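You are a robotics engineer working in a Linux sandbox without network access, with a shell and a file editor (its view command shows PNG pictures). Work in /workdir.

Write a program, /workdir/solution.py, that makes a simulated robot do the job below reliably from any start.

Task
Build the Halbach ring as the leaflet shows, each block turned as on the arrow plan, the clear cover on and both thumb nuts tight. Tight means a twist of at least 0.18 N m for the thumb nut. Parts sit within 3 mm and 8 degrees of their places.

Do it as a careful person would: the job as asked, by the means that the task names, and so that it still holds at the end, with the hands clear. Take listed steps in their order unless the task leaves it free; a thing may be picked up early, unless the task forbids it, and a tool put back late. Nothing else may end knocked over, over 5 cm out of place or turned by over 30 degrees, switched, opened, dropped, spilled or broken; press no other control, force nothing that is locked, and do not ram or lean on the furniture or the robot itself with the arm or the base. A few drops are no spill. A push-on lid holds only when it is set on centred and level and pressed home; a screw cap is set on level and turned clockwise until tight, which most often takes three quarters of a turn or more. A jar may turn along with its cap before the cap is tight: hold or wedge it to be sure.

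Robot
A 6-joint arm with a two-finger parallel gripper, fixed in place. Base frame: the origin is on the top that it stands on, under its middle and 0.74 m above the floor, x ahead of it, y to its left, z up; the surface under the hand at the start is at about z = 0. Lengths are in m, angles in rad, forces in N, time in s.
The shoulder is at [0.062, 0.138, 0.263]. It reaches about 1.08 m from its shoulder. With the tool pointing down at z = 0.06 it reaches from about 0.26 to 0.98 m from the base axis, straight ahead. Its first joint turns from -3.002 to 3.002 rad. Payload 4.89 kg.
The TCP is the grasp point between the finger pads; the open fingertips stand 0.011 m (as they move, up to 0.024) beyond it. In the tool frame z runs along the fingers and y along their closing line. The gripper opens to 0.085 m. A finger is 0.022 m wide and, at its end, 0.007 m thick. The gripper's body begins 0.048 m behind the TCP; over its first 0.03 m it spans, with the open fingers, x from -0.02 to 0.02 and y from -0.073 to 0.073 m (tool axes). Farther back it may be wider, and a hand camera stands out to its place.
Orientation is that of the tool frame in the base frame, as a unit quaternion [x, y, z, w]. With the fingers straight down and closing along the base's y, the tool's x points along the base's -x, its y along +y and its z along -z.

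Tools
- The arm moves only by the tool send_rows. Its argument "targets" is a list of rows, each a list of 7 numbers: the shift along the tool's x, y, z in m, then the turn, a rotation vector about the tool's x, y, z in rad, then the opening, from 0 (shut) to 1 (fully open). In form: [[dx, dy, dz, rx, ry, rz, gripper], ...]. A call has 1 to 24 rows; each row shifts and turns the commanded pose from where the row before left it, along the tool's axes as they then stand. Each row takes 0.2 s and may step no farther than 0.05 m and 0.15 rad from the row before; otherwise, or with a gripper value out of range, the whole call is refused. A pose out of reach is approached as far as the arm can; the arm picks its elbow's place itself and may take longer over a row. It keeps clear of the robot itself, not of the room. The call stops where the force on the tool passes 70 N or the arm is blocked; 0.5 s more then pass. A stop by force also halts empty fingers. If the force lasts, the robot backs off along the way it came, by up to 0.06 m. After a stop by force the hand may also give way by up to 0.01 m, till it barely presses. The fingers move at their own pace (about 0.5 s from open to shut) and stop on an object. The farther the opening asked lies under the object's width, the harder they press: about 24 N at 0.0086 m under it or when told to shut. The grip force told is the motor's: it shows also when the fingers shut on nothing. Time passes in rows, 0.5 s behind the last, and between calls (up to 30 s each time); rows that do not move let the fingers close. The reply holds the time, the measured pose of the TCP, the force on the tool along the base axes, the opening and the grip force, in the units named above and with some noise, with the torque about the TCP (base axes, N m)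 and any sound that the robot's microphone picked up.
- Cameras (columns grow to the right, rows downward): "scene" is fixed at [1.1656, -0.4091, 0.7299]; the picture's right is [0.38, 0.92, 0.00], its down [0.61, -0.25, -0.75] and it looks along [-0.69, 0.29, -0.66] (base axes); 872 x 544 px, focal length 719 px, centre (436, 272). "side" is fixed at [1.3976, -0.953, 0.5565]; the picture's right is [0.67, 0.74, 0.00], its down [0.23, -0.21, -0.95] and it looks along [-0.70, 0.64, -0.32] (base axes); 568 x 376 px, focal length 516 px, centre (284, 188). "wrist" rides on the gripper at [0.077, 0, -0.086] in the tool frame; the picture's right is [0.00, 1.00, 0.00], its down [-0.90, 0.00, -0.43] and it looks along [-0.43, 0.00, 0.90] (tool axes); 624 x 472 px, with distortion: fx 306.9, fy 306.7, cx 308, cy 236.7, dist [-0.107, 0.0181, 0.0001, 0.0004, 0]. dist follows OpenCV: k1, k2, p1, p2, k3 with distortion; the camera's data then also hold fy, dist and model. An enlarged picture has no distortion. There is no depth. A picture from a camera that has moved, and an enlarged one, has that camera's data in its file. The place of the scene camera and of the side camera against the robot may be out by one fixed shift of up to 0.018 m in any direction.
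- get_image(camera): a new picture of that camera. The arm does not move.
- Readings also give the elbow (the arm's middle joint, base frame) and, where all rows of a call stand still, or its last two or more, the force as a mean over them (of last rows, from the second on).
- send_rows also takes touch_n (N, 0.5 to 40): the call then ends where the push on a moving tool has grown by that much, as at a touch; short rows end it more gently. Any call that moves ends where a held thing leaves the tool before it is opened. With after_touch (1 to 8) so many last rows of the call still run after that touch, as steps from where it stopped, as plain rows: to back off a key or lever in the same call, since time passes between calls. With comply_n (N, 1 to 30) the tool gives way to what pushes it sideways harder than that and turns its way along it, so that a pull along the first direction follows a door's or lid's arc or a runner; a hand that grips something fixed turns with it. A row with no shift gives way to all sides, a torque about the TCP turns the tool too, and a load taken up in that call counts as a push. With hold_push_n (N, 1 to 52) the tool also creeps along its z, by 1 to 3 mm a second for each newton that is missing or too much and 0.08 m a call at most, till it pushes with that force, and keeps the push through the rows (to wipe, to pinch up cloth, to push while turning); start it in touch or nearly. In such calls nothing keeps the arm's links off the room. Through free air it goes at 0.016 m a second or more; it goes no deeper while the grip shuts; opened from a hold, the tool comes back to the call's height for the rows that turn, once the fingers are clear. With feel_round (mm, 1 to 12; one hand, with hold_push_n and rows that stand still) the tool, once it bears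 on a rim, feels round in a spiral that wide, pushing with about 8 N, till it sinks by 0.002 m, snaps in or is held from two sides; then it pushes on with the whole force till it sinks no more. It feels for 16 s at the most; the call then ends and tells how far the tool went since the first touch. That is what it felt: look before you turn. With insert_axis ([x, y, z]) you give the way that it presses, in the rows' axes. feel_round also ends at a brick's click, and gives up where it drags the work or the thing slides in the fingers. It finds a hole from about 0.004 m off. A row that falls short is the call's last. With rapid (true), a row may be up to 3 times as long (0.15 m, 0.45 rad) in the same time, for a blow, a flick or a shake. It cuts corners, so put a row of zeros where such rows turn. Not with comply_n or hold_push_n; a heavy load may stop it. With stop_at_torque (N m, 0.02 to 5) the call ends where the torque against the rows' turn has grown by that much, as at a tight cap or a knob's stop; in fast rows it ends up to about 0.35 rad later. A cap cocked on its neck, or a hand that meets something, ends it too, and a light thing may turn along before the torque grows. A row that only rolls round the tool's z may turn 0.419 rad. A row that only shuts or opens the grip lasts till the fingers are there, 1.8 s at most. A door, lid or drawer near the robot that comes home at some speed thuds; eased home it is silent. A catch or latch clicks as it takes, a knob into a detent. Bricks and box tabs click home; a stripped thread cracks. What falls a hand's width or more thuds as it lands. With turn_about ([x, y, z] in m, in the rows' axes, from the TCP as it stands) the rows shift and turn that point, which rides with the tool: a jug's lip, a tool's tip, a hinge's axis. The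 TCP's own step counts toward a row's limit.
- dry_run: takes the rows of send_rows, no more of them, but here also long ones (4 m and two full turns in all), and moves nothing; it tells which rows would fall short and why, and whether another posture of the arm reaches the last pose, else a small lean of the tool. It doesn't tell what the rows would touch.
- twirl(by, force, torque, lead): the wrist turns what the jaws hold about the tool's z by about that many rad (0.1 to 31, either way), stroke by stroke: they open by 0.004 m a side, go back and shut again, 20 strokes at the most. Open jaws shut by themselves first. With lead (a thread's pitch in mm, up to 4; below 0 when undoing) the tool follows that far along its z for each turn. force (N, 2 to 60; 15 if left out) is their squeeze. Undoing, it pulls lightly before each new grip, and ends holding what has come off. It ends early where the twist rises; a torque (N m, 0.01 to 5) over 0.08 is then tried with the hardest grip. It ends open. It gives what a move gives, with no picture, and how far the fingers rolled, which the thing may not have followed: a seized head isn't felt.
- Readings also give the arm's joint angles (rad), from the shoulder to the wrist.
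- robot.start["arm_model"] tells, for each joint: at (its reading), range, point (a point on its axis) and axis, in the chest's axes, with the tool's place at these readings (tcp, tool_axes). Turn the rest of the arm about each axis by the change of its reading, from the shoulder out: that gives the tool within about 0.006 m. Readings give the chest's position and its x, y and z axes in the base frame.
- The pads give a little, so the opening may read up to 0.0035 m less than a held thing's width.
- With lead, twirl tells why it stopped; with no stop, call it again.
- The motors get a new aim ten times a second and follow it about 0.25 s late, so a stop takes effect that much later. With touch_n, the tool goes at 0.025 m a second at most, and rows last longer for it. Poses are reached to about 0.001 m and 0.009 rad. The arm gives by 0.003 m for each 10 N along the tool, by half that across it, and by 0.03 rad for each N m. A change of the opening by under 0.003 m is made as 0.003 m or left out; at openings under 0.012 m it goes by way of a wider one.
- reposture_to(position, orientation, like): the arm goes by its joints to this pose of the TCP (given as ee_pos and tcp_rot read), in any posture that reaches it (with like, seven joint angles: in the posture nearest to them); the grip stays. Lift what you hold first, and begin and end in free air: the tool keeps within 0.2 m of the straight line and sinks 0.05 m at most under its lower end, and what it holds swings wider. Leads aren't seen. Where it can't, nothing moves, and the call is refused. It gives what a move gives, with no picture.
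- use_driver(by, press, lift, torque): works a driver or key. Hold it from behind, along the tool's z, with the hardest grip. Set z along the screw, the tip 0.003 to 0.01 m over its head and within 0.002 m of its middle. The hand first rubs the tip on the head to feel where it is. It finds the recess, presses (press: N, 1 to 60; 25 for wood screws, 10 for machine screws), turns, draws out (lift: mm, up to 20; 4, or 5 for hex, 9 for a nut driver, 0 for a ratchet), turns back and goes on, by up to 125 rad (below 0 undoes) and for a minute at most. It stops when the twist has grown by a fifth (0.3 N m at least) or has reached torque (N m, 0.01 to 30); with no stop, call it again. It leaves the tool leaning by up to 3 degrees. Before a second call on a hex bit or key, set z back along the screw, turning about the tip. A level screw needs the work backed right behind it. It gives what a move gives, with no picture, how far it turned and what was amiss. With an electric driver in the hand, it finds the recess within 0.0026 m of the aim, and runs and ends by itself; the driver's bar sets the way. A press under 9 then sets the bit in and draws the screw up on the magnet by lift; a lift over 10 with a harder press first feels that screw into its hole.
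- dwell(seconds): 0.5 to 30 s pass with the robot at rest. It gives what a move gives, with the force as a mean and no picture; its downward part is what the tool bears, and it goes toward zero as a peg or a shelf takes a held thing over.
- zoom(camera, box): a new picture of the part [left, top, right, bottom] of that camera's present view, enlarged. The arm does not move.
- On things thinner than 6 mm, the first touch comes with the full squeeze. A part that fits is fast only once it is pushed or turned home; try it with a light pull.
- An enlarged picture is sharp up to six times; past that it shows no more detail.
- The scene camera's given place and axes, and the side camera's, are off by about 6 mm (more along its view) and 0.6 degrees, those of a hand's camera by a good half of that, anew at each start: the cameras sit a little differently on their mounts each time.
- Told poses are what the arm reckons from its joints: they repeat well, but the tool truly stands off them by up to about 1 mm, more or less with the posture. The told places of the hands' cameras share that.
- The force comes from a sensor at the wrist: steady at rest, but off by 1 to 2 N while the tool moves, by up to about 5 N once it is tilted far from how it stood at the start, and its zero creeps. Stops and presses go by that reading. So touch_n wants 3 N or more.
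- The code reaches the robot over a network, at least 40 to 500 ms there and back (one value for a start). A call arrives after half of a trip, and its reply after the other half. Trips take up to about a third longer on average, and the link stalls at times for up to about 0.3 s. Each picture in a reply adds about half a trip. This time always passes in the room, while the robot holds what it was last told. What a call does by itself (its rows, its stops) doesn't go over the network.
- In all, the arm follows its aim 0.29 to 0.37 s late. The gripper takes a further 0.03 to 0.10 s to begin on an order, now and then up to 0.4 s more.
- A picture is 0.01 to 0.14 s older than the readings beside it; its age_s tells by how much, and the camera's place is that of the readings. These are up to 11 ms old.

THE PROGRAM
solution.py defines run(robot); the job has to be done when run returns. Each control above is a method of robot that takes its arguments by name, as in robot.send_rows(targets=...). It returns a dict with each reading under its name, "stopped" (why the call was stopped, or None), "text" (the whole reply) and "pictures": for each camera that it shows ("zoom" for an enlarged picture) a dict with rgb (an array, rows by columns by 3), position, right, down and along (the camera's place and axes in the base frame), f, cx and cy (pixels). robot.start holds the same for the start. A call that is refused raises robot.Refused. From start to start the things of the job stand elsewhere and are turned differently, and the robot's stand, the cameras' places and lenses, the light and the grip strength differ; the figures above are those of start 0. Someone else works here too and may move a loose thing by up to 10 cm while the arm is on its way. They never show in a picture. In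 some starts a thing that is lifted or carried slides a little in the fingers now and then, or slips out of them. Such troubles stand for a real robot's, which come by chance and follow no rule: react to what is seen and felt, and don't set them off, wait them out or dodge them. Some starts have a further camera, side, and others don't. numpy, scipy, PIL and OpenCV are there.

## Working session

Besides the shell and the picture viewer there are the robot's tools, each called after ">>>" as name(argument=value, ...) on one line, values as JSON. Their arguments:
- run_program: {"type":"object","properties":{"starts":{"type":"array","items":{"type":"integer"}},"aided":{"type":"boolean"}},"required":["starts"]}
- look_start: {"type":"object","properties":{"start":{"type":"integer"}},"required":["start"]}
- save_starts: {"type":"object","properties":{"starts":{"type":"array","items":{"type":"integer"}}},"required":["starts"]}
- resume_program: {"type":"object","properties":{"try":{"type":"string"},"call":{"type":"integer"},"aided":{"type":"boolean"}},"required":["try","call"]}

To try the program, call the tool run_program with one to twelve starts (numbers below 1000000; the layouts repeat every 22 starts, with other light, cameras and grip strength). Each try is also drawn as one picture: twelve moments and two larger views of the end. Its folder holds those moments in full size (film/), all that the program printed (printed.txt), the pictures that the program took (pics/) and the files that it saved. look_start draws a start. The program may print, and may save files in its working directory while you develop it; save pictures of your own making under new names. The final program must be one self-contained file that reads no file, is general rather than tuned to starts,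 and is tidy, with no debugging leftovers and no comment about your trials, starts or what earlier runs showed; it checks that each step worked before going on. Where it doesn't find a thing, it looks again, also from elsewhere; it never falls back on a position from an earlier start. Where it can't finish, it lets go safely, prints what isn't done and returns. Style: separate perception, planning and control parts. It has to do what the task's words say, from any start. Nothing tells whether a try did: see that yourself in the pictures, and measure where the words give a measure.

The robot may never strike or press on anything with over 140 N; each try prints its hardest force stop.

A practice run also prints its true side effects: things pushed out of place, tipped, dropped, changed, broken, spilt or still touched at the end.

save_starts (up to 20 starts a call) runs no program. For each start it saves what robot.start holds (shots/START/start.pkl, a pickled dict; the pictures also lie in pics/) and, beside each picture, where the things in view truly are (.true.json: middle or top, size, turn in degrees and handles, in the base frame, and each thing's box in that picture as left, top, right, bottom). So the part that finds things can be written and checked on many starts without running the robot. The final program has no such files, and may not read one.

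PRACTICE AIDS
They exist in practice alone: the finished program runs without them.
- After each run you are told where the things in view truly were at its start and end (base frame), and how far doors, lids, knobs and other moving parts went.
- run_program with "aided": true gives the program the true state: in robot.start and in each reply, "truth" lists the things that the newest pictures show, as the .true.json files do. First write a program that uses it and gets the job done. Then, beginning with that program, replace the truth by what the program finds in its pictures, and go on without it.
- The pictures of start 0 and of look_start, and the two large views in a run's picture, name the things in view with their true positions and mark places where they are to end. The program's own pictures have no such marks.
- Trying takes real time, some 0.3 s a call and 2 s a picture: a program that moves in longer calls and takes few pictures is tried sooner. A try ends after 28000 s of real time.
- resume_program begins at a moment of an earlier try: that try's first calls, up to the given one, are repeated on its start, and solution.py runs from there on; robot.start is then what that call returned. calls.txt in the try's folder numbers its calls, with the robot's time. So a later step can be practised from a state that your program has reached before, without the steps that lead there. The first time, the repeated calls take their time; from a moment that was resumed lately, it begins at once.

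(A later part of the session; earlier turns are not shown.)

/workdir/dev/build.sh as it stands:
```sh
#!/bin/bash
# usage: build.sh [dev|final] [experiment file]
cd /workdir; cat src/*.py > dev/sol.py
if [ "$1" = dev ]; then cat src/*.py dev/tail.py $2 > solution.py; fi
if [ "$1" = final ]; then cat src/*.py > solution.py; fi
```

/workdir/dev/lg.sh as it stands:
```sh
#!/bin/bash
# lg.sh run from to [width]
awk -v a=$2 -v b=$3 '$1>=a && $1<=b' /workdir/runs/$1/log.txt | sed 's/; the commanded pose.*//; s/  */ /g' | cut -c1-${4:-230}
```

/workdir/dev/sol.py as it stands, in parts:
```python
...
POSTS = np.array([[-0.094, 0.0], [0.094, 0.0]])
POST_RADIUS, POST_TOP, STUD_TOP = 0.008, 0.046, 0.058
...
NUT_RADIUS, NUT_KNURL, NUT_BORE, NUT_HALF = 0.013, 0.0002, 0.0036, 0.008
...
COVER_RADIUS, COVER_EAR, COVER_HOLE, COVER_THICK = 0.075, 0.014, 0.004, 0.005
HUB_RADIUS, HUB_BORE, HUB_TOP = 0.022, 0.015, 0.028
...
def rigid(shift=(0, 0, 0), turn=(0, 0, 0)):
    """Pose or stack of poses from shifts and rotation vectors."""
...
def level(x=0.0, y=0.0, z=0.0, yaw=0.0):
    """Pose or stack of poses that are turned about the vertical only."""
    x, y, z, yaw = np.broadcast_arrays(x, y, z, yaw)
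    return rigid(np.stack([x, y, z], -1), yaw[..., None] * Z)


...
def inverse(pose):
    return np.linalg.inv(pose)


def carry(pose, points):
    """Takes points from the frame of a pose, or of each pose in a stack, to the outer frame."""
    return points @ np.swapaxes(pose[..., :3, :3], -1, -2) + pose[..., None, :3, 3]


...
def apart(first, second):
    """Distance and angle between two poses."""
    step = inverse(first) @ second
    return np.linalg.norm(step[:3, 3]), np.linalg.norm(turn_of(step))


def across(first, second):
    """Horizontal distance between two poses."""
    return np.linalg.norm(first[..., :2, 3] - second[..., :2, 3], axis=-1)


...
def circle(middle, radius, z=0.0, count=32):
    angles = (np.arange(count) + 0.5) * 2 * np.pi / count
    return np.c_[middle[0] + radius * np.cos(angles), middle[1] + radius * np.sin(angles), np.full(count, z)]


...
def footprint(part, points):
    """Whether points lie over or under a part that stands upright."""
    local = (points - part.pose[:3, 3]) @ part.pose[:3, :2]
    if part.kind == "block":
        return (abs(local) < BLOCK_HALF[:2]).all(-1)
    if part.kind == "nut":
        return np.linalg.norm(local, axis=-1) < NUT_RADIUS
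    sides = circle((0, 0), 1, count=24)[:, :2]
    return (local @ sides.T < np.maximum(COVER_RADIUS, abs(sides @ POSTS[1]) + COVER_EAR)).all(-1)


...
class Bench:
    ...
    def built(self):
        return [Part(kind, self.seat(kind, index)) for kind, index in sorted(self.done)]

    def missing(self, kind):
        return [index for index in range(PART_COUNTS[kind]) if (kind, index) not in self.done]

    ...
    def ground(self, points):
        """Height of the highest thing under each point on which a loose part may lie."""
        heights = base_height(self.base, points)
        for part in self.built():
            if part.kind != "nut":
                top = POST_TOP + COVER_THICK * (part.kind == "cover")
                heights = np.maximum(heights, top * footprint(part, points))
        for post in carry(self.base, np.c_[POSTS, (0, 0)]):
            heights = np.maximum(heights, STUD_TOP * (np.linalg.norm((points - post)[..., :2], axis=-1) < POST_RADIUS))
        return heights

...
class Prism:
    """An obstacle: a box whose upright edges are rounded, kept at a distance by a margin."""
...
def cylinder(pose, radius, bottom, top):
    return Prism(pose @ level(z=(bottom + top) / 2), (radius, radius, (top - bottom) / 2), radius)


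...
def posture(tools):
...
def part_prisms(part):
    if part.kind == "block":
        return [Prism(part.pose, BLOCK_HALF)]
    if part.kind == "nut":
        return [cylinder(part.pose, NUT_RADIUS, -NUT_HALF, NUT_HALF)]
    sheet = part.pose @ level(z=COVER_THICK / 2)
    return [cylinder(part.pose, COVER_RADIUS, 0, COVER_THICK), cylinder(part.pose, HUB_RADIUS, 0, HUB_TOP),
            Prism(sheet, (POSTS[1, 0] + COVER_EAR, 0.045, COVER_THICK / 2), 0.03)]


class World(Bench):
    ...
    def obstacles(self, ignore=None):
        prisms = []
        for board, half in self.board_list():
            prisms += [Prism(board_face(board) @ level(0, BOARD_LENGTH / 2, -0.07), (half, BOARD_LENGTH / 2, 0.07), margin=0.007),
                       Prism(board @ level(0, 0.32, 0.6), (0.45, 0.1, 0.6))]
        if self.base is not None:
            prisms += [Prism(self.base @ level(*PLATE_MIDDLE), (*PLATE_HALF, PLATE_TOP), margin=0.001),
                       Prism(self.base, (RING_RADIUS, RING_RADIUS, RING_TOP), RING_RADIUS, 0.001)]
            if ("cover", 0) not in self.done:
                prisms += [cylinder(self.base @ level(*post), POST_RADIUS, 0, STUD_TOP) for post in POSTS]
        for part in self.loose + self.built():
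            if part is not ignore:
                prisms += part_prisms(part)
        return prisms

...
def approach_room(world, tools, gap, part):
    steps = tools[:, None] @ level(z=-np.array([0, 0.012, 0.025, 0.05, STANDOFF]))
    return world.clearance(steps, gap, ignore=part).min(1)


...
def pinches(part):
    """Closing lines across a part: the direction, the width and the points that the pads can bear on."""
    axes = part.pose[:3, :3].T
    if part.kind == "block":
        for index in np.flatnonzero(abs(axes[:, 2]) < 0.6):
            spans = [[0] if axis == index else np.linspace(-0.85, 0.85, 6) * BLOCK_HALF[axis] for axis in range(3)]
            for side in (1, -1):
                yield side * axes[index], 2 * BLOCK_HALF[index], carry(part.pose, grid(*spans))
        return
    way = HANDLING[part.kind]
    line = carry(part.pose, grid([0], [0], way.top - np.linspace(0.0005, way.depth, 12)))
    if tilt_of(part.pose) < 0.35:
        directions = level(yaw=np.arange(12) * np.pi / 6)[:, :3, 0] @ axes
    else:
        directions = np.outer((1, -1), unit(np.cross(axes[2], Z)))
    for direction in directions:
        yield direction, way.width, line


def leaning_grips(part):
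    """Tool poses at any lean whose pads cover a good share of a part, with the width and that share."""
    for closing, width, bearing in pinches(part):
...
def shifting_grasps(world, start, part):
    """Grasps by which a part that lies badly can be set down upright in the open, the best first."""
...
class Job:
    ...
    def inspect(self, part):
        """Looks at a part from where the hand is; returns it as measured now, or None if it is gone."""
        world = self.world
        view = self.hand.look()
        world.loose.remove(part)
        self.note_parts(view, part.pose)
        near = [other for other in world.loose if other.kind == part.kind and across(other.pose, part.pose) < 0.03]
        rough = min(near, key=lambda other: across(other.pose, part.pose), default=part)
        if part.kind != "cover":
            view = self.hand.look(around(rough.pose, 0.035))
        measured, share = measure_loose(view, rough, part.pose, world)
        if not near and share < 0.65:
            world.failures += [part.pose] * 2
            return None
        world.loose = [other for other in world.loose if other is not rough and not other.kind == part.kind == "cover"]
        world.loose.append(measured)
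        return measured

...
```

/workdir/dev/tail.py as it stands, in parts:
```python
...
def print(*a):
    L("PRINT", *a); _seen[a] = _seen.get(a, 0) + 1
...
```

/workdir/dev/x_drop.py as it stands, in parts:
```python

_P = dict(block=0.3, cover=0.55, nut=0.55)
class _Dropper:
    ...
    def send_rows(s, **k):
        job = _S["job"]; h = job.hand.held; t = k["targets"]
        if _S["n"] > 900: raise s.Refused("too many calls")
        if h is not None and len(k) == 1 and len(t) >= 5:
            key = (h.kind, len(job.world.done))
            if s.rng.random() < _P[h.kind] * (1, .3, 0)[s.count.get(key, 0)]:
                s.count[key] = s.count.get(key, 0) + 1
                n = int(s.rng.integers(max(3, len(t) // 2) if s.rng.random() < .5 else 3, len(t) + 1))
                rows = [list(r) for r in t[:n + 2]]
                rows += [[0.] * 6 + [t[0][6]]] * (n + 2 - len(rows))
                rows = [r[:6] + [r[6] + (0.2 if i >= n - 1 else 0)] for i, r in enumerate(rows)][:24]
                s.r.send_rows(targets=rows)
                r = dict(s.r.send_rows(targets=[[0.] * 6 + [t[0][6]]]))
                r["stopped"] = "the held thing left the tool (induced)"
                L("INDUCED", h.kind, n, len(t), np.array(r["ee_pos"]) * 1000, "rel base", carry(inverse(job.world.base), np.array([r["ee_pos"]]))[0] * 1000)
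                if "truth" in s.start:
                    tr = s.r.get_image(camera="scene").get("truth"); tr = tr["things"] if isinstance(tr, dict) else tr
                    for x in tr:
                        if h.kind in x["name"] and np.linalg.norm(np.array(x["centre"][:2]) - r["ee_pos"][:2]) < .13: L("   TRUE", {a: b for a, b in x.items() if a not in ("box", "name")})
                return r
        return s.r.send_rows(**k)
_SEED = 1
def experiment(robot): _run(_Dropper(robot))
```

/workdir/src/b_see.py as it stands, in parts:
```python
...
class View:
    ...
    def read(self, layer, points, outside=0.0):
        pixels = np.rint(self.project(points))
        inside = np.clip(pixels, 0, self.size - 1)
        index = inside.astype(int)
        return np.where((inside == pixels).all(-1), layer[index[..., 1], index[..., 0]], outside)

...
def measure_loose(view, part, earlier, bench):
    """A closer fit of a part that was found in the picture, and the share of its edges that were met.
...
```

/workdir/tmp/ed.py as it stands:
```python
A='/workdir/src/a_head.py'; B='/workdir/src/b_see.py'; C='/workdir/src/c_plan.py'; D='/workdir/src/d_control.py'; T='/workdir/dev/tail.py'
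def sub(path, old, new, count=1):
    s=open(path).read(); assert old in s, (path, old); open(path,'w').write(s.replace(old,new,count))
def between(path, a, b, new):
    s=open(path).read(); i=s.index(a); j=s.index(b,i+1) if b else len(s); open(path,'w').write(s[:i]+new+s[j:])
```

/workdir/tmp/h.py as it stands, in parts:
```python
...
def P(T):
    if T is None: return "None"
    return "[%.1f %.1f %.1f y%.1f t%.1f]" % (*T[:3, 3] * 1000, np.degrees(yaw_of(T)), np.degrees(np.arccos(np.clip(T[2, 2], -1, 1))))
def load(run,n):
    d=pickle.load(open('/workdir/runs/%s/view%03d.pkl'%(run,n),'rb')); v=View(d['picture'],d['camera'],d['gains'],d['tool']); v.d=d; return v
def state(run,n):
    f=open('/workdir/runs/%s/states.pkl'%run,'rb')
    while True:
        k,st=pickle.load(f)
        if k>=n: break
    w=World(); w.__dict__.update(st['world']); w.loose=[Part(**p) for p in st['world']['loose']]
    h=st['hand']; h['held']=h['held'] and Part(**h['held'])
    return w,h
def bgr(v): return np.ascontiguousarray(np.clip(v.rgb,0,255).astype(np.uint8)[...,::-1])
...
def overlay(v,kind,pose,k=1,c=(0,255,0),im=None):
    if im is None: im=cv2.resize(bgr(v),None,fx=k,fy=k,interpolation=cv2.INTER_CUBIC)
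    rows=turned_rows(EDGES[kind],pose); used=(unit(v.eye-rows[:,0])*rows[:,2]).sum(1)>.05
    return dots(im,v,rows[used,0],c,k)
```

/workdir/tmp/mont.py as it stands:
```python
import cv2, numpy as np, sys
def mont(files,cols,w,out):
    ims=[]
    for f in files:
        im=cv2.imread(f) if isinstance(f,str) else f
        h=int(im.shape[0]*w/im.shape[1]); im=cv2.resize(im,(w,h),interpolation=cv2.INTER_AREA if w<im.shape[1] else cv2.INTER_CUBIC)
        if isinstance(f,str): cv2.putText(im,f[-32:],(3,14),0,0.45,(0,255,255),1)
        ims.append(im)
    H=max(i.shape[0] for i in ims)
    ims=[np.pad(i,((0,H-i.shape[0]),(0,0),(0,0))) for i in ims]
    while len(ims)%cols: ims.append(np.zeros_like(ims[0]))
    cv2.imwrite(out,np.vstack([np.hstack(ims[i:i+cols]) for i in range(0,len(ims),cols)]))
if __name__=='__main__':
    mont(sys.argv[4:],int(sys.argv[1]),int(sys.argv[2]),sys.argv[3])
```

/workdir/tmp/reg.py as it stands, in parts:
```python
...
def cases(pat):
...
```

```bash
cd /workdir/tmp; cat > e12.py <<'E'
from ed import *
sub(A,'''    def missing(self, kind):''','''    def is_built(self, part):
        return any(old.kind == part.kind and apart(old.pose, part.pose)[0] < 0.016 for old in self.built())

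    def missing(self, kind):''')
sub(D,'''        if not near and share < 0.65:''','''        if not near and share < 0.65 or world.is_built(measured):''')
E
python e12.py; cd ..; python - <<'E'
s=open('dev/x_drop.py').read()
s=s.replace('_P = dict(block=0.3, cover=0.55, nut=0.55)','_P = dict(block=0.6, cover=0.0, nut=0.5)')
s=s.replace('''                n = int(s.rng.integers(max(3, len(t) // 2) if s.rng.random() < .5 else 3, len(t) + 1))
''','''                T = job.hand.aim; near = []
                for i, r in enumerate(t):
                    T = T @ rigid(r[:3], r[3:6])
                    if across(T, job.world.base) < 0.125 and i >= 2: near.append(i + 1)
                if not near: return s.r.send_rows(**k)
                n = int(s.rng.choice(near))
''').replace('_SEED = 1','_SEED = 2').replace('> 900','> 1100')
open('dev/x_near.py','w').write(s)
E
dev/build.sh dev dev/x_near.py
```

```text
(no output)
```

>>> run_program(starts=[2,19,0,3,6,9], aided=true)

```text
start 2: the program ran to its end; ended at 788 s after 562 calls; force stops 0; side effects: none; picture: runs/026_start2/film.png
truly, at the start (base frame, m): ring base middle [0.27, -0.504, 0.029], turned -90.0 degrees; arrow block middle [-0.001, -0.368, 0.016], turned -86.0 degrees; arrow block middle [0.18, -0.126, 0.016], turned 51.0 degrees; arrow block middle [0.232, -0.263, 0.016], turned 136.0 degrees; arrow block middle [0.346, -0.311, 0.016], turned -17.0 degrees; arrow block middle [0.076, -0.468, 0.016], turned 164.0 degrees; arrow block middle [0.366, -0.247, 0.016], turned 61.0 degrees; arrow block middle [0.081, -0.29, 0.016], turned 76.0 degrees; arrow block middle [0.233, -0.191, 0.016], turned 170.0 degrees; clear cover middle [0.209, -0.779, 0.014], turned 3.0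 degrees; thumb nut middle [0.114, -0.658, 0.008], turned 124.0 degrees; thumb nut middle [0.084, -0.516, 0.008], turned -86.0 degrees; arrow plan middle [0.504, -0.232, 0.133], turned -90.0 degrees
truly, at the end (base frame, m): ring base middle [0.269, -0.504, 0.029], turned -90.0 degrees; arrow block middle [0.223, -0.504, 0.03], turned -90.0 degrees; arrow block middle [0.279, -0.56, 0.03], turned 90.0 degrees; arrow block middle [0.319, -0.543, 0.03], turned 180.0 degrees; arrow block middle [0.319, -0.465, 0.03], turned 0.0 degrees; arrow block middle [0.24, -0.464, 0.03], turned -180.0 degrees; arrow block middle [0.239, -0.543, 0.03], turned 0.0 degrees; arrow block middle [0.279, -0.448, 0.03], turned 90.0 degrees; arrow block middle [0.335, -0.504, 0.03], turned -90.0 degrees; clear cover middle [0.279, -0.505, 0.06], turned 90.0 degrees; thumb nut middle [0.279, -0.41, 0.059], turned 146.0 degrees; thumb nut middle [0.279, -0.598, 0.059], turned 41.0 degrees; leaflet middle [0.502, -0.69, 0.133], turned -92.0 degrees
4x the block slipped out of the fingers. | 1x the fingers closed to 0.009 m, which is not the block's width. | 2x the nut slipped out of the fingers. | 1x The ring is built and both nuts are tight.
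JUDGE blocks ok 8/8 worst [0.7 0. ] cover [1.0] nuts [(0.0, 0.059), (0.0, 0.059)]

start 19: the program ran to its end; ended at 1501 s after 1105 calls; force stops 0; side effects: none; picture: runs/026_start19/film.png
truly, at the start (base frame, m): ring base middle [0.445, 0.057, 0.029], turned -135.0 degrees; arrow block middle [0.671, 0.127, 0.016], turned -79.0 degrees; arrow block middle [0.426, 0.248, 0.016], turned -76.0 degrees; arrow block middle [0.693, 0.249, 0.016], turned 119.0 degrees; arrow block middle [0.59, 0.005, 0.016], turned 76.0 degrees; arrow block middle [0.493, 0.366, 0.016], turned -88.0 degrees; arrow block middle [0.591, 0.335, 0.016], turned -84.0 degrees; arrow block middle [0.554, -0.068, 0.016], turned -131.0 degrees; arrow block middle [0.598, 0.175, 0.016], turned 54.0 degrees; clear cover middle [0.289, -0.176, 0.014], turned -38.0 degrees; thumb nut middle [0.299, 0.16, 0.008], turned 170.0 degrees; thumb nut middle [0.251, 0.085, 0.008], turned 125.0 degrees; leaflet middle [0.519, -0.281, 0.133], turned -136.0 degrees; arrow plan middle [0.822, 0.057, 0.133], turned -138.0 degrees
truly, at the end (base frame, m): ring base middle [0.445, 0.057, 0.029], turned -135.0 degrees; arrow block middle [0.452, -0.006, 0.03], turned 135.0 degrees; arrow block middle [0.491, 0.01, 0.03], turned -135.0 degrees; arrow block middle [0.509, 0.05, 0.03], turned -45.0 degrees; arrow block middle [0.413, 0.01, 0.03], turned 45.0 degrees; arrow block middle [0.492, 0.09, 0.03], turned 45.0 degrees; arrow block middle [0.396, 0.049, 0.03], turned -45.0 degrees; arrow block middle [0.413, 0.09, 0.03], turned -135.0 degrees; arrow block middle [0.452, 0.105, 0.03], turned 135.0 degrees; clear cover middle [0.453, 0.05, 0.06], turned 46.0 degrees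; thumb nut middle [0.368, 0.016, 0.027], turned 128.0 degrees; thumb nut middle [0.518, 0.117, 0.059], turned -60.0 degrees; leaflet middle [0.519, -0.281, 0.133], turned -136.0 degrees; arrow plan middle [0.822, 0.057, 0.133], turned -138.0 degrees
7x the block slipped out of the fingers. | 1x the nut slipped out of the fingers. | 1x there is no way to grasp the nut at [0.36 0.04]. | 1x the fingers closed to 0.015 m, which is not the nut's width. | 4x there is no way to grasp the nut at [0.36 0.02]. | 1x Giving up: too many calls. | 1x The hand could not be withdrawn: too many calls. | 1x Not done: 1 nut(s) still to be fitted.
JUDGE blocks ok 8/8 worst [0.9 0. ] cover [0.9] nuts [(48.9, 0.027), (0.8, 0.059)]

start 0: the program ran to its end; ended at 904 s after 694 calls; force stops 0; side effects: none; picture: runs/026_start0/film.png
truly, at the start (base frame, m): ring base middle [0.508, -0.068, 0.029], turned -2.0 degrees; arrow block middle [0.268, -0.042, 0.016], turned 6.0 degrees; arrow block middle [0.343, -0.048, 0.016], turned 134.0 degrees; arrow block middle [0.587, -0.218, 0.016], turned 119.0 degrees; arrow block middle [0.153, -0.29, 0.016], turned 95.0 degrees; arrow block middle [0.208, -0.176, 0.016], turned -148.0 degrees; arrow block middle [0.357, -0.246, 0.016], turned 81.0 degrees; arrow block middle [0.334, 0.022, 0.016], turned -94.0 degrees; arrow block middle [0.359, -0.127, 0.016], turned 66.0 degrees; clear cover middle [0.73, -0.045, 0.014], turned 90.0 degrees; thumb nut middle [0.844, -0.018, 0.008], turned 150.0 degrees; thumb nut middle [0.595, -0.277, 0.008], turned -162.0 degrees; leaflet middle [0.684, 0.199, 0.133], turned -5.0 degrees; arrow plan middle [0.276, 0.2, 0.133], turned 0.0 degrees
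truly, at the end (base frame, m): ring base middle [0.508, -0.068, 0.029], turned -2.0 degrees; arrow block middle [0.51, -0.002, 0.03], turned -2.0 degrees; arrow block middle [0.452, -0.055, 0.03], turned 178.0 degrees; arrow block middle [0.546, -0.099, 0.03], turned 88.0 degrees; arrow block middle [0.467, -0.096, 0.03], turned -92.0 degrees; arrow block middle [0.564, -0.06, 0.03], turned 178.0 degrees; arrow block middle [0.55, -0.019, 0.03], turned -92.0 degrees; arrow block middle [0.506, -0.114, 0.03], turned -2.0 degrees; arrow block middle [0.47, -0.016, 0.03], turned 88.0 degrees; clear cover middle [0.508, -0.058, 0.06], turned 178.0 degrees; thumb nut middle [0.602, -0.061, 0.059], turned -39.0 degrees; thumb nut middle [0.414, -0.054, 0.059], turned -93.0 degrees; leaflet middle [0.684, 0.199, 0.133], turned -5.0 degrees; arrow plan middle [0.276, 0.2, 0.133], turned 0.0 degrees
7x the block slipped out of the fingers. | 1x the block has slid too far in the fingers. | 2x the nut slipped out of the fingers. | 1x The ring is built and both nuts are tight.
JUDGE blocks ok 8/8 worst [1.1 0. ] cover [0.3] nuts [(0.4, 0.059), (0.8, 0.059)]

start 3: the program ran to its end; ended at 958 s after 813 calls; force stops 0; side effects: none; picture: runs/026_start3/film.png
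truly, at the start (base frame, m): ring base middle [0.436, 0.228, 0.029], turned 117.0 degrees; arrow block middle [0.707, 0.205, 0.016], turned -26.0 degrees; arrow block middle [0.581, 0.319, 0.016], turned -23.0 degrees; arrow block middle [0.671, 0.282, 0.016], turned -15.0 degrees; arrow block middle [0.537, 0.539, 0.016], turned -97.0 degrees; arrow block middle [0.71, 0.348, 0.016], turned 119.0 degrees; arrow block middle [0.613, 0.054, 0.016], turned 99.0 degrees; arrow block middle [0.758, 0.188, 0.016], turned 95.0 degrees; arrow block middle [0.789, 0.421, 0.016], turned -124.0 degrees; clear cover middle [0.337, -0.078, 0.014], turned -45.0 degrees; thumb nut middle [0.29, -0.212, 0.008], turned 109.0 degrees; thumb nut middle [0.237, 0.086, 0.008], turned 89.0 degrees; arrow plan middle [0.831, 0.068, 0.133], turned -139.0 degrees; leaflet middle [0.55, -0.244, 0.133], turned -133.0 degrees
truly, at the end (base frame, m): ring base middle [0.435, 0.229, 0.029], turned 117.0 degrees; arrow block middle [0.373, 0.241, 0.03], turned 27.0 degrees; arrow block middle [0.452, 0.174, 0.03], turned -63.0 degrees; arrow block middle [0.401, 0.274, 0.03], turned -63.0 degrees; arrow block middle [0.444, 0.277, 0.03], turned -153.0 degrees; arrow block middle [0.376, 0.199, 0.03], turned 117.0 degrees; arrow block middle [0.477, 0.249, 0.03], turned 117.0 degrees; arrow block middle [0.48, 0.206, 0.03], turned 27.0 degrees; arrow block middle [0.409, 0.171, 0.03], turned -153.0 degrees; clear cover middle [0.427, 0.224, 0.06], turned -63.0 degrees; thumb nut middle [0.469, 0.14, 0.059], turned -123.0 degrees; thumb nut middle [0.384, 0.308, 0.059], turned -177.0 degrees; arrow plan middle [0.831, 0.068, 0.133], turned -139.0 degrees; leaflet middle [0.55, -0.244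, 0.133], turned -133.0 degrees
12x the block slipped out of the fingers. | 1x the block has slid too far in the fingers. | 1x the nut slipped out of the fingers. | 1x The ring is built and both nuts are tight.
JUDGE blocks ok 8/8 worst [1.3 0. ] cover [1.0] nuts [(0.7, 0.059), (0.6, 0.059)]

start 6: the program ran to its end; ended at 714 s after 569 calls; force stops 0; side effects: none; picture: runs/026_start6/film.png
truly, at the start (base frame, m): ring base middle [0.457, -0.291, 0.029], turned 82.0 degrees; arrow block middle [0.615, -0.315, 0.016], turned -96.0 degrees; arrow block middle [0.681, -0.191, 0.016], turned -78.0 degrees; arrow block middle [0.751, -0.222, 0.016], turned 156.0 degrees; arrow block middle [0.82, -0.382, 0.016], turned -96.0 degrees; arrow block middle [0.448, -0.105, 0.016], turned -171.0 degrees; arrow block middle [0.661, -0.357, 0.016], turned -71.0 degrees; arrow block middle [0.607, -0.15, 0.016], turned -77.0 degrees; arrow block middle [0.625, -0.071, 0.016], turned -53.0 degrees; clear cover middle [0.217, -0.256, 0.014], turned -92.0 degrees; thumb nut middle [0.394, -0.076, 0.008], turned -161.0 degrees; thumb nut middle [0.08, -0.398, 0.008], turned 128.0 degrees; arrow plan middle [0.736, -0.539, 0.133], turned -177.0 degrees; leaflet middle [0.244, -0.547, 0.133], turned 179.0 degrees
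truly, at the end (base frame, m): ring base middle [0.457, -0.291, 0.029], turned 82.0 degrees; arrow block middle [0.455, -0.234, 0.03], turned -98.0 degrees; arrow block middle [0.439, -0.345, 0.03], turned -98.0 degrees; arrow block middle [0.392, -0.282, 0.03], turned 82.0 degrees; arrow block middle [0.502, -0.297, 0.03], turned 82.0 degrees; arrow block middle [0.403, -0.323, 0.03], turned 172.0 degrees; arrow block middle [0.491, -0.256, 0.03], turned 172.0 degrees; arrow block middle [0.481, -0.334, 0.03], turned -7.0 degrees; arrow block middle [0.413, -0.245, 0.03], turned -8.0 degrees; clear cover middle [0.447, -0.289, 0.06], turned -98.0 degrees; thumb nut middle [0.46, -0.196, 0.059], turned -148.0 degrees; thumb nut middle [0.434, -0.382, 0.059], turned -158.0 degrees; leaflet middle [0.244, -0.547, 0.133], turned 179.0 degrees; arrow plan middle [0.736, -0.539, 0.133], turned -177.0 degrees
9x the block slipped out of the fingers. | 1x The ring is built and both nuts are tight.
JUDGE blocks ok 8/8 worst [0.8 1. ] cover [0.6] nuts [(0.6, 0.059), (0.7, 0.059)]

start 9: the program ran to its end; ended at 1206 s after 796 calls; force stops 0; side effects: none; picture: runs/026_start9/film.png
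truly, at the start (base frame, m): ring base middle [0.488, 0.092, 0.029], turned -136.0 degrees; arrow block middle [0.671, 0.144, 0.016], turned -86.0 degrees; arrow block middle [0.632, 0.255, 0.016], turned 104.0 degrees; arrow block middle [0.672, 0.291, 0.016], turned 102.0 degrees; arrow block middle [0.714, 0.268, 0.016], turned -70.0 degrees; arrow block middle [0.466, 0.283, 0.016], turned 86.0 degrees; arrow block middle [0.537, 0.254, 0.016], turned -19.0 degrees; arrow block middle [0.416, 0.229, 0.016], turned 106.0 degrees; arrow block middle [0.578, 0.399, 0.016], turned -124.0 degrees; clear cover middle [0.344, -0.085, 0.014], turned -44.0 degrees; thumb nut middle [0.174, -0.139, 0.008], turned 176.0 degrees; thumb nut middle [0.253, -0.163, 0.008], turned 129.0 degrees; leaflet middle [0.506, -0.268, 0.133], turned -135.0 degrees; arrow plan middle [0.85, 0.074, 0.133], turned -137.0 degrees
truly, at the end (base frame, m): ring base middle [0.488, 0.093, 0.029], turned -136.0 degrees; arrow block middle [0.533, 0.045, 0.03], turned -136.0 degrees; arrow block middle [0.535, 0.124, 0.03], turned 44.0 degrees; arrow block middle [0.438, 0.086, 0.03], turned -46.0 degrees; arrow block middle [0.456, 0.127, 0.03], turned -136.0 degrees; arrow block middle [0.496, 0.141, 0.03], turned 134.0 degrees; arrow block middle [0.55, 0.084, 0.03], turned -47.0 degrees; arrow block middle [0.453, 0.047, 0.03], turned 44.0 degrees; arrow block middle [0.493, 0.03, 0.03], turned 134.0 degrees; clear cover middle [0.495, 0.085, 0.06], turned 43.0 degrees; thumb nut middle [0.427, 0.02, 0.059], turned -160.0 degrees; thumb nut middle [0.562, 0.151, 0.059], turned -120.0 degrees; leaflet middle [0.506, -0.268, 0.133], turned -135.0 degrees
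3x the block slipped out of the fingers. | 3x the block has slid too far in the fingers. | 1x The ring is built and both nuts are tight.
JUDGE blocks ok 8/8 worst [1.7 1. ] cover [0.8] nuts [(0.6, 0.059), (0.6, 0.059)]
```

```bash
cd /workdir; grep "INDUCED nut\|PRINT" runs/026_start19/log.txt | tail -12 | cut -c1-150; n=$(grep "INDUCED nut" runs/026_start19/log.txt | head -1 | awk '{print $1}'); dev/lg.sh 026_start19 $n $((n+330)) 200 | grep "TRUE\|measure_loose\|choose_grasp\|PRINT\|gap 0.01" | head -40
```

```text
358   412   70 PRINT Setback: the block slipped out of the fingers.
477   543   85 INDUCED nut 8 8 [386.4 -16.4 108.2] rel base [ 93.55  -0.04 108.2 ]
478   543   85 PRINT Setback: the nut slipped out of the fingers.
494   567   98 PRINT Setback: there is no way to grasp the nut at [0.36 0.04].
589   729  113 PRINT Setback: the fingers closed to 0.015 m, which is not the nut's width.
604   745  124 PRINT Setback: there is no way to grasp the nut at [0.36 0.02].
784  1020  160 PRINT Setback: there is no way to grasp the nut at [0.36 0.02].
895  1197  184 PRINT Setback: there is no way to grasp the nut at [0.36 0.02].
1016  1379  207 PRINT Setback: there is no way to grasp the nut at [0.36 0.02].
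1101  1500  220 PRINT Giving up: too many calls.
1102  1500  220 PRINT The hand could not be withdrawn: too many calls.
1102  1500  220 PRINT Not done: 1 nut(s) still to be fitted.
477 543 85 send_rows 1 [386.4 -16.4 108.2] q7 -2.83 F [-0.6, -0.8, -0.6] Tz -0.02 gap 0.0148 0.1 
478 543 85 TRUE {'centre': [0.368, 0.016, 0.027], 'size': [0.026, 0.026, 0.016], 'yaw': 128.0, 'tilt': 60, 'foot_top_z': [0.007, 0.047]}
478 543 85 PRINT Setback: the nut slipped out of the fingers.
481 545 86 choose_grasp nut[368.9 16.0 27.0 y100.0 t90.0] -> (None None)
485 548 89 measure_loose nut[368.5 15.7 27.0 y-76.4 t90.0] [368.9 16.0 27.0 y100.0 t90.0] -> (nut[376.8 5.8 64.0 y-61.4 t90.0] 0.3636)
486 548 90 choose_grasp nut[376.8 5.8 64.0 y-61.4 t90.0] -> (grasp[394.2 15.3 75.2 y-151.4 t128.4]SHIFT[0.0 0.0 8.0 y0.0 t0.0] n15)
489 555 94 measure_loose nut[377.3 21.9 38.0 y0.0 t180.0] [376.8 5.8 64.0 y-61.4 t90.0] -> (nut[387.7 32.8 64.0 y-160.6 t90.0] 0.4167)
490 555 94 choose_grasp nut[387.7 32.8 64.0 y-160.6 t90.0] -> (grasp[382.1 48.9 78.1 y109.4 t138.7]SHIFT[0.0 0.0 8.0 y0.0 t0.0] n15)
494 567 98 measure_loose nut[372.1 16.8 27.0 y150.0 t90.0] [387.7 32.8 64.0 y-160.6 t90.0] -> (nut[362.9 43.9 43.0 y106.7 t90.0] 0.5)
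494 567 98 choose_grasp nut[362.9 43.9 43.0 y106.7 t90.0] -> (None None)
494 567 98 PRINT Setback: there is no way to grasp the nut at [0.36 0.04].
498 574 102 choose_grasp nut[250.6 84.8 8.0 y0.0 t0.0] -> (grasp[252.5 88.0 26.5 y60.0 t149.1]SHIFT[0.0 0.0 8.0 y0.0 t0.0] n8)
501 580 103 measure_loose nut[251.7 86.3 8.0 y0.0 t0.0] [250.6 84.8 8.0 y0.0 t0.0] -> (nut[251.5 85.2 7.9 y-0.0 t0.1] 0.6875)
502 580 106 choose_grasp nut[251.5 85.2 7.9 y-0.0 t0.1] -> (grasp[253.3 88.4 26.5 y60.0 t149.1]SHIFT[0.0 0.0 8.0 y0.0 t0.0] ([271.7 121.4 105.0 y60.0 t149.1] [271.7 121.4 105.0 y60.0 t149.1] [272.6 12
516 597 107 measure_loose nut[352.1 210.4 8.0 y0.0 t0.0] [351.6 210.4 8.0 y15.0 t0.0] -> (nut[351.5 210.3 8.0 y15.0 t0.1] 0.7143)
517 597 107 choose_grasp nut[351.5 210.3 8.0 y15.0 t0.1] -> (grasp[351.5 210.4 27.3 y60.0 t179.9] n9)
520 600 107 measure_loose nut[352.0 210.0 8.0 y0.0 t0.0] [351.5 210.3 8.0 y15.0 t0.1] -> (nut[351.9 210.6 8.0 y0.0 t0.0] 0.913)
521 600 107 choose_grasp nut[351.9 210.6 8.0 y0.0 t0.0] -> (grasp[352.0 210.6 27.3 y67.5 t180.0] n5)
581 716 109 choose_grasp nut[368.6 5.3 13.0 y117.9 t90.0] -> (None None)
585 720 113 measure_loose nut[368.2 16.0 22.0 y0.0 t0.0] [368.6 5.3 13.0 y117.9 t90.0] -> (nut[355.6 8.1 59.0 y-0.0 t0.0] 0.3913)
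586 720 113 choose_grasp nut[355.6 8.1 59.0 y-0.0 t0.0] -> (grasp[355.6 8.1 78.3 y-135.0 t180.0] ([362.4 5.3 164.3 y-150.0 t180.0] [359.0 6.7 158.8 y-142.5 t180.0] [355.6 8.1 153.3 y-135.0 t180.0]))
589 729 113 send_rows 1 [355.6 7.1 78.1] q7 -1.24 F [0.4, -0.3, 0.0] Tz -0.01 gap 0.0145 0.0 
589 729 113 PRINT Setback: the fingers closed to 0.015 m, which is not the nut's width.
596 734 115 choose_grasp nut[365.2 7.4 13.0 y116.5 t90.0] -> (None None)
600 737 119 measure_loose nut[368.8 15.8 22.0 y0.0 t0.0] [365.2 7.4 13.0 y116.5 t90.0] -> (nut[358.4 4.1 64.0 y16.5 t90.0] 0.3561)
601 737 120 choose_grasp nut[358.4 4.1 64.0 y16.5 t90.0] -> (grasp[363.2 -12.2 78.1 y-73.5 t138.7]SHIFT[0.0 0.0 8.0 y0.0 t0.0] n10)
604 745 123 measure_loose nut[367.5 12.8 27.0 y90.0 t90.0] [358.4 4.1 64.0 y16.5 t90.0] -> (nut[362.2 19.2 28.1 y-53.4 t63.4] 0.5606)
604 745 124 choose_grasp nut[362.2 19.2 28.1 y-53.4 t63.4] -> (None None)
604 745 124 PRINT Setback: there is no way to grasp the nut at [0.36 0.02].
663 835 134 choose_grasp nut[339.5 53.5 59.0 y0.0 t0.0] -> (grasp[339.5 53.5 78.3 y-112.5 t180.0] n13)
666 839 137 measure_loose nut[339.5 53.5 59.0 y0.0 t0.0] [339.5 53.5 59.0 y0.0 t0.0] -> (nut[338.3 64.8 38.2 y-168.1 t101.8] 0.473)
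722 925 144 choose_grasp nut[340.0 54.6 59.0 y0.0 t0.0] -> (grasp[340.0 54.6 78.3 y-112.5 t180.0] n13)
725 929 147 measure_loose nut[340.0 54.6 59.0 y0.0 t0.0] [340.0 54.6 59.0 y0.0 t0.0] -> (nut[336.9 65.6 24.6 y168.0 t80.9] 0.4079)
780 1012 157 choose_grasp nut[368.8 19.2 22.0 y0.0 t0.0] -> (None None)
784 1020 160 measure_loose nut[365.5 18.7 38.0 y0.0 t0.0] [368.8 19.2 22.0 y0.0 t0.0] -> (nut[363.8 18.5 43.0 y-150.0 t90.0] 0.4)
784 1020 160 choose_grasp nut[363.8 18.5 43.0 y-150.0 t90.0] -> (None None)
784 1020 160 PRINT Setback: there is no way to grasp the nut at [0.36 0.02].
```

```bash
cd /workdir/tmp; cat > q3.py <<'E'
from h import *
ims=[bgr(load('026_start19',n)) for n in (484,485,489,494,585,600,604,784)]
mont(ims,4,470,'o.png')
w,h=state('026_start19',484); print(carry(inverse(w.base),np.array([[.368,.016,.027]])))
E
python q3.py
```

```text
[[ 0.084 -0.036  0.027]]
```

View /workdir/tmp/o.png

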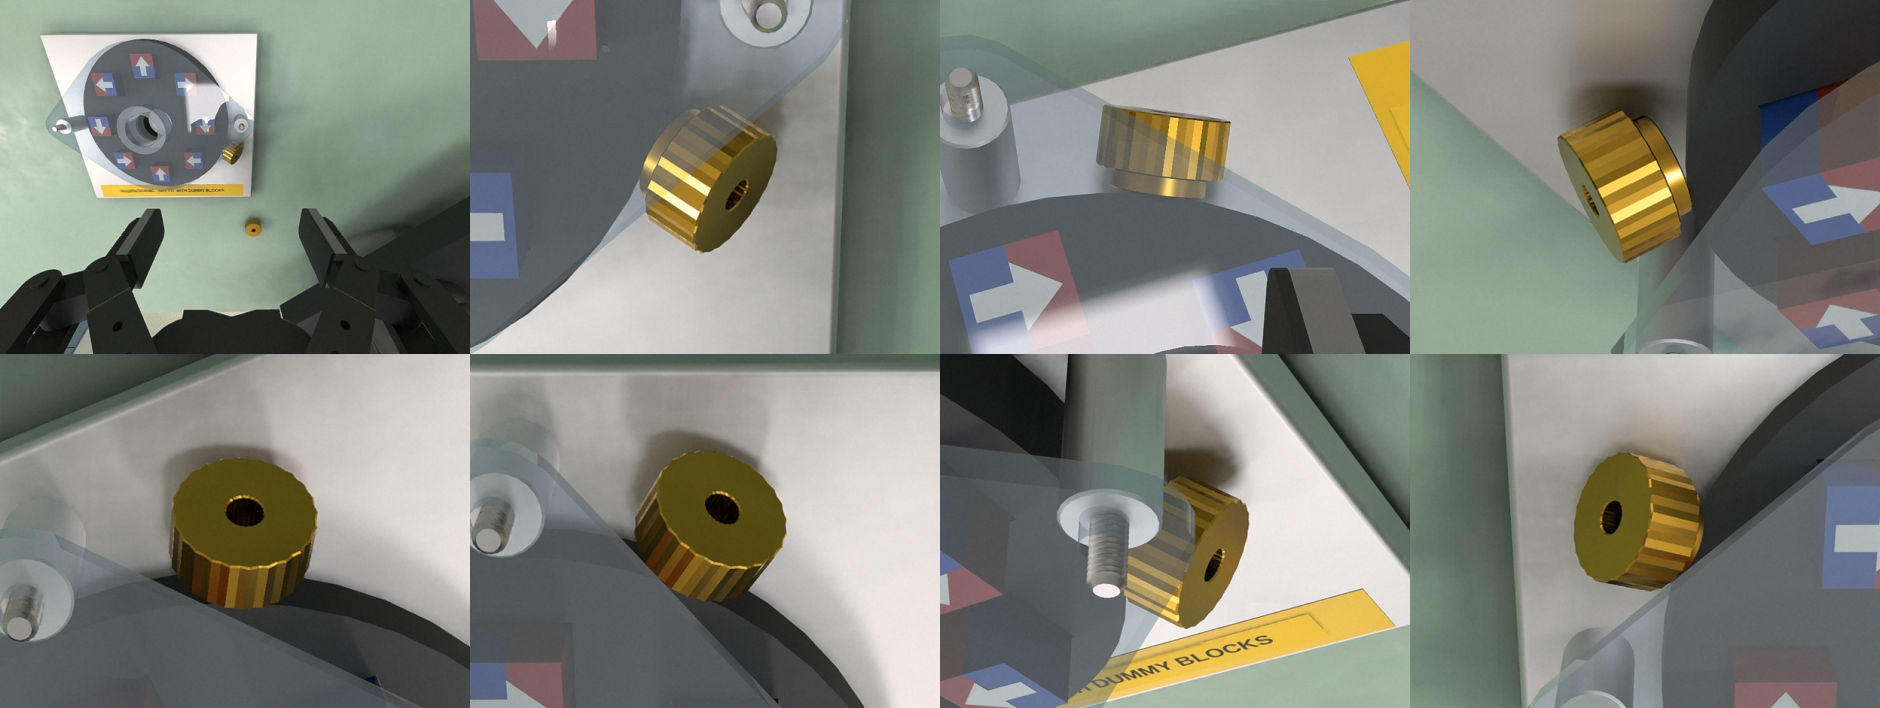

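```bash
cd /workdir/tmp; cat > e13.py <<'E'
from ed import *
sub(A,'''            if part.kind != "nut":
                top = POST_TOP + COVER_THICK * (part.kind == "cover")
                heights = np.maximum(heights, top * footprint(part, points))
''','''            if part.kind == "block":
                heights = np.maximum(heights, POST_TOP * footprint(part, points))
            elif part.kind == "cover":
                over = footprint(part, points) & (points[..., 2] > POST_TOP - 0.003)
                heights = np.maximum(heights, (POST_TOP + COVER_THICK) * over)
''')
sub(C,'''    sheet = part.pose @ level(z=COVER_THICK / 2)
    return [cylinder(part.pose, COVER_RADIUS, 0, COVER_THICK), cylinder(part.pose, HUB_RADIUS, 0, HUB_TOP),
            Prism(sheet, (POSTS[1, 0] + COVER_EAR, 0.045, COVER_THICK / 2), 0.03)]
''','''    side = 0.026
    ears = part.pose @ level(np.array([-1, 1]) * (POSTS[1, 0] - side * np.sqrt(2)), 0, COVER_THICK / 2, np.pi / 4)
    return [cylinder(part.pose, COVER_RADIUS, 0, COVER_THICK), cylinder(part.pose, HUB_RADIUS, 0, HUB_TOP),
            *[Prism(ear, (side + COVER_EAR, side + COVER_EAR, COVER_THICK / 2), COVER_EAR) for ear in ears]]
''')
sub(C,'''            if ("cover", 0) not in self.done:
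                prisms += [cylinder(self.base @ level(*post), POST_RADIUS, 0, STUD_TOP) for post in POSTS]
''','''            top = STUD_TOP if self.missing("cover") else POST_TOP
            prisms += [cylinder(self.base @ level(*post), POST_RADIUS, 0, top) for post in POSTS]
''')
sub(C,'''    for direction in directions:
        yield direction, way.width, line
''','''    for direction in directions:
        yield direction, way.width, line
    if part.kind == "nut" and abs(axes[2, 2]) < 0.6:
        for side in (1, -1):
            yield side * axes[2], 2 * NUT_HALF, carry(part.pose, circle((0, 0), 0.008))
''')
E
python e13.py; ../dev/build.sh; cat > q5.py <<'E'
from h import *
from reg import cases
ims=[]
for run,n,w,r,e,old in cases('026_start19'):
    if n<480 or r.kind!='nut' or np.hypot(*(old[:2]-(368,16)))>40: continue
    v=load(run,n); p,s=measure_loose(v,r,e,w); print(n,P(r.pose),P(p.pose),'%.2f'%s)
    ims.append(overlay(v,'nut',p.pose))
    w.loose=[q for q in w.loose if q is not r]+[p]
    print('   ',[(P(g.tool),g.turns_left) for g in shifting_grasps(w,v.tool,p)[:3]])
mont(ims,4,470,'o.png')
E
python q5.py
```

```text
485 [368.5 15.7 27.0 y-76.4 t90.0] [372.6 14.5 43.0 y-90.6 t90.0] 0.47
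    []
489 [377.3 21.9 38.0 y0.0 t180.0] [372.2 23.6 40.0 y-83.7 t122.2] 0.52
    []
494 [372.1 16.8 27.0 y150.0 t90.0] [367.8 14.4 25.9 y-114.7 t59.6] 0.98
    []
585 [368.2 16.0 22.0 y0.0 t0.0] [368.1 16.0 26.1 y85.0 t59.8] 0.90
    []
600 [368.8 15.8 22.0 y0.0 t0.0] [368.5 15.9 26.0 y-102.6 t58.2] 0.84
    []
604 [367.5 12.8 27.0 y90.0 t90.0] [373.1 -33.1 64.0 y-75.0 t90.0] 0.38
    [('[371.2 -33.6 83.8 y-165.0 t180.0]', 1), ('[375.1 -32.6 83.4 y-165.0 t169.7]', 1), ('[373.1 -33.1 78.5 y-75.0 t180.0]', 1)]
784 [365.5 18.7 38.0 y0.0 t0.0] [367.7 15.9 26.5 y-105.5 t59.0] 0.81
    []
895 [365.8 18.5 38.0 y0.0 t0.0] [367.7 15.6 26.1 y-114.9 t58.5] 0.71
    []
1016 [363.9 19.1 38.0 y0.0 t0.0] [367.4 15.6 25.9 y-114.8 t58.9] 0.81
    []
```

View /workdir/tmp/o.png

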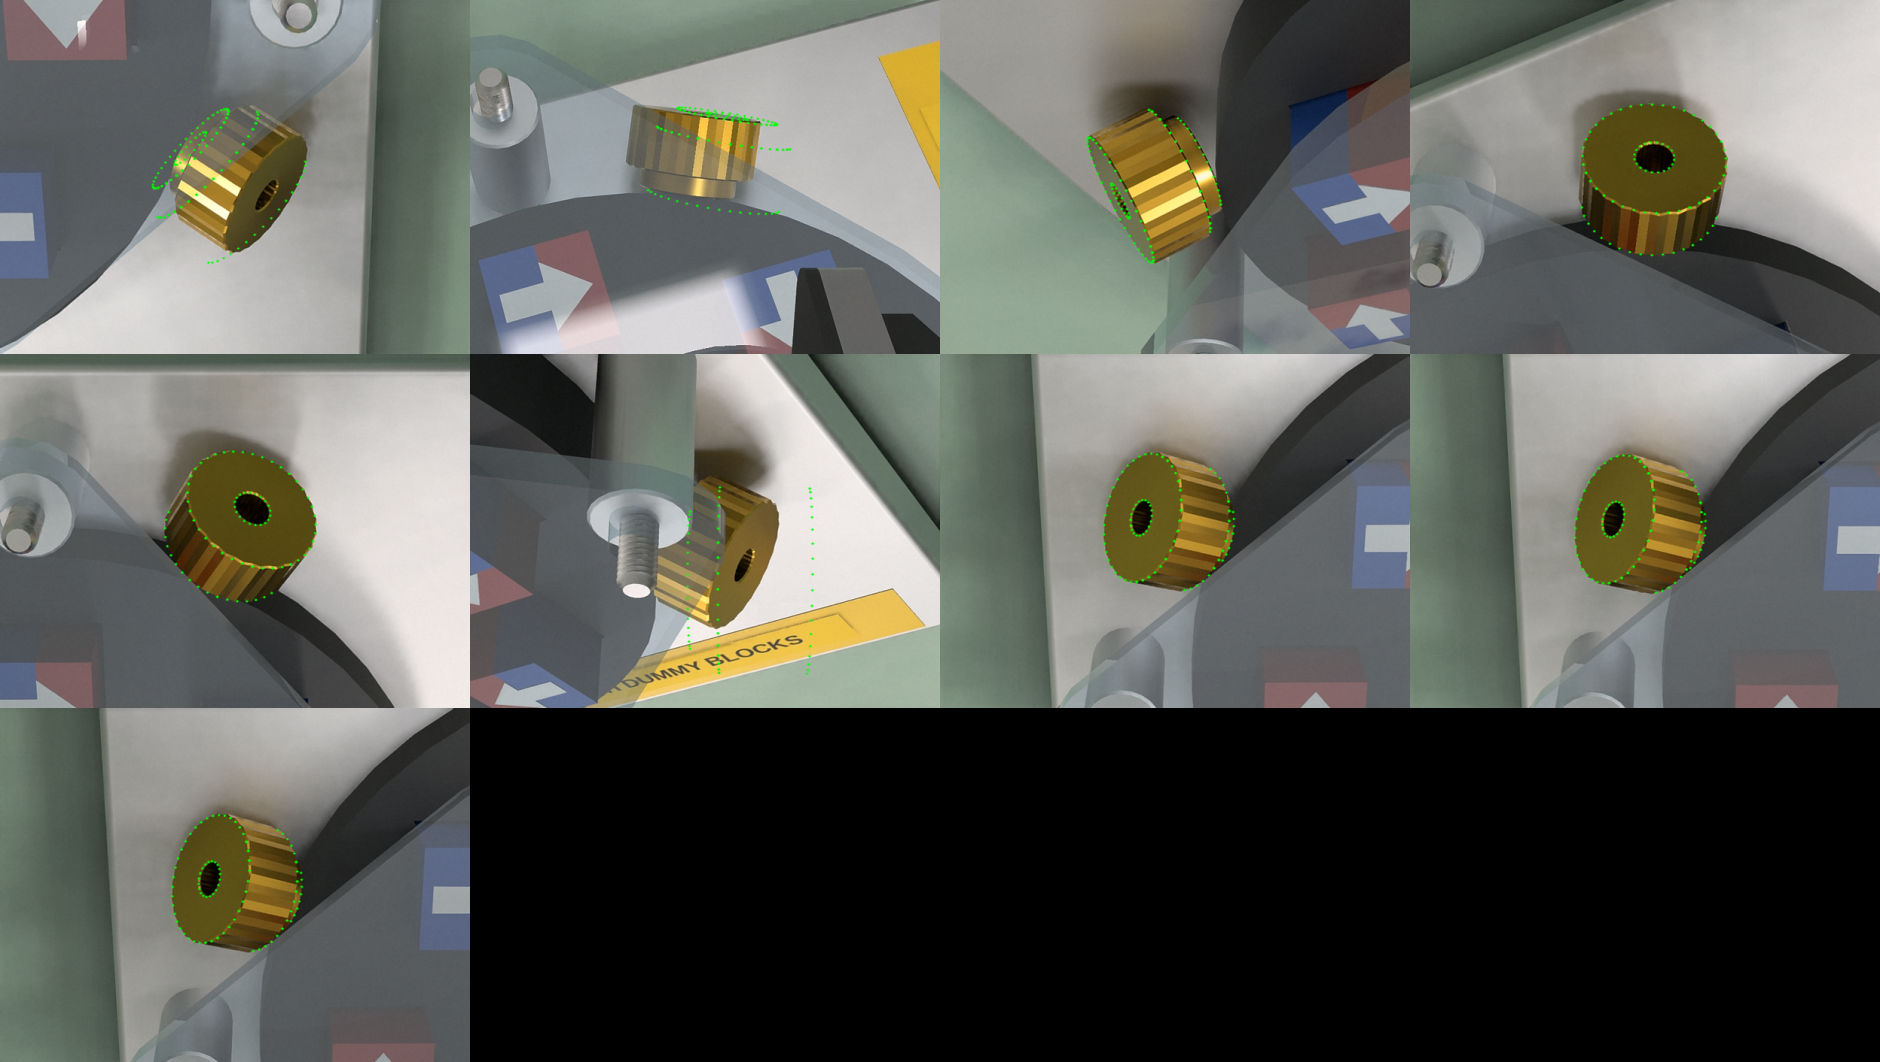

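```bash
cd /workdir/tmp; cat > q6.py <<'E'
from h import *
from reg import cases
import sol
for run,n,w,r,e,old in cases('026_start19'):
    if n!=585: continue
    v=load(run,n); p,s=measure_loose(v,r,e,w)
    w.loose=[q for q in w.loose if q is not r]+[p]
    print(P(inverse(w.base)@p.pose), (inverse(w.base)@p.pose)[:3,2])
    for tools,width,shares in leaning_grips(p):
        for play in (.012,.008,.005):
            room=approach_room(w,tools,width+play,p); k=np.argsort(-room)[:2]
            print(width,play,len(tools),room[k],[P(t) for t in tools[k]],shares[k],posture(tools[k]).ease)
E
python q6.py
```

```text
[83.3 -35.7 26.1 y-140.1 t59.8] [ 0.788 -0.356  0.503]
0.026 0.012 223 [-0.008 -0.008] ['[359.0 12.5 46.9 y-159.2 t180.0]', '[359.1 12.5 49.5 y-159.2 t169.7]'] [0.686 0.322] [0.017 0.065]
0.026 0.008 223 [-0.007 -0.008] ['[359.0 12.5 46.9 y-159.2 t180.0]', '[359.1 12.5 49.5 y-159.2 t169.7]'] [0.686 0.322] [0.017 0.065]
0.026 0.005 223 [-0.007 -0.008] ['[359.0 12.5 46.9 y-159.2 t180.0]', '[359.1 12.5 49.5 y-159.2 t169.7]'] [0.686 0.322] [0.017 0.065]
0.026 0.012 223 [-0.008 -0.008] ['[359.0 12.5 46.9 y20.8 t180.0]', '[359.1 12.5 49.5 y20.8 t169.7]'] [0.686 0.322] [0.017 0.065]
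0.026 0.008 223 [-0.007 -0.008] ['[359.0 12.5 46.9 y20.8 t180.0]', '[359.1 12.5 49.5 y20.8 t169.7]'] [0.686 0.322] [0.017 0.065]
0.026 0.005 223 [-0.007 -0.008] ['[359.0 12.5 46.9 y20.8 t180.0]', '[359.1 12.5 49.5 y20.8 t169.7]'] [0.686 0.322] [0.017 0.065]
0.016 0.012 221 [-0.013 -0.013] ['[381.4 16.4 47.7 y-79.9 t144.0]', '[382.8 12.7 47.7 y-79.9 t144.0]'] [0.305 0.335] [0.082 0.082]
0.016 0.008 221 [-0.014 -0.014] ['[381.4 16.4 47.7 y-79.9 t144.0]', '[382.8 12.7 47.7 y-79.9 t144.0]'] [0.305 0.335] [0.082 0.082]
0.016 0.005 221 [-0.015 -0.015] ['[381.4 16.4 47.7 y-79.9 t144.0]', '[376.9 28.2 47.7 y-58.5 t144.0]'] [0.305 0.335] [0.082 0.082]
0.016 0.012 221 [-0.013 -0.013] ['[382.8 12.7 47.7 y100.1 t144.0]', '[381.4 16.4 47.7 y100.1 t144.0]'] [0.335 0.305] [0.082 0.082]
0.016 0.008 221 [-0.014 -0.014] ['[382.8 12.7 47.7 y100.1 t144.0]', '[381.4 16.4 47.7 y100.1 t144.0]'] [0.335 0.305] [0.082 0.082]
0.016 0.005 221 [-0.015 -0.015] ['[378.4 24.4 47.7 y121.5 t144.0]', '[382.8 12.7 47.7 y100.1 t144.0]'] [0.305 0.335] [0.082 0.082]
```

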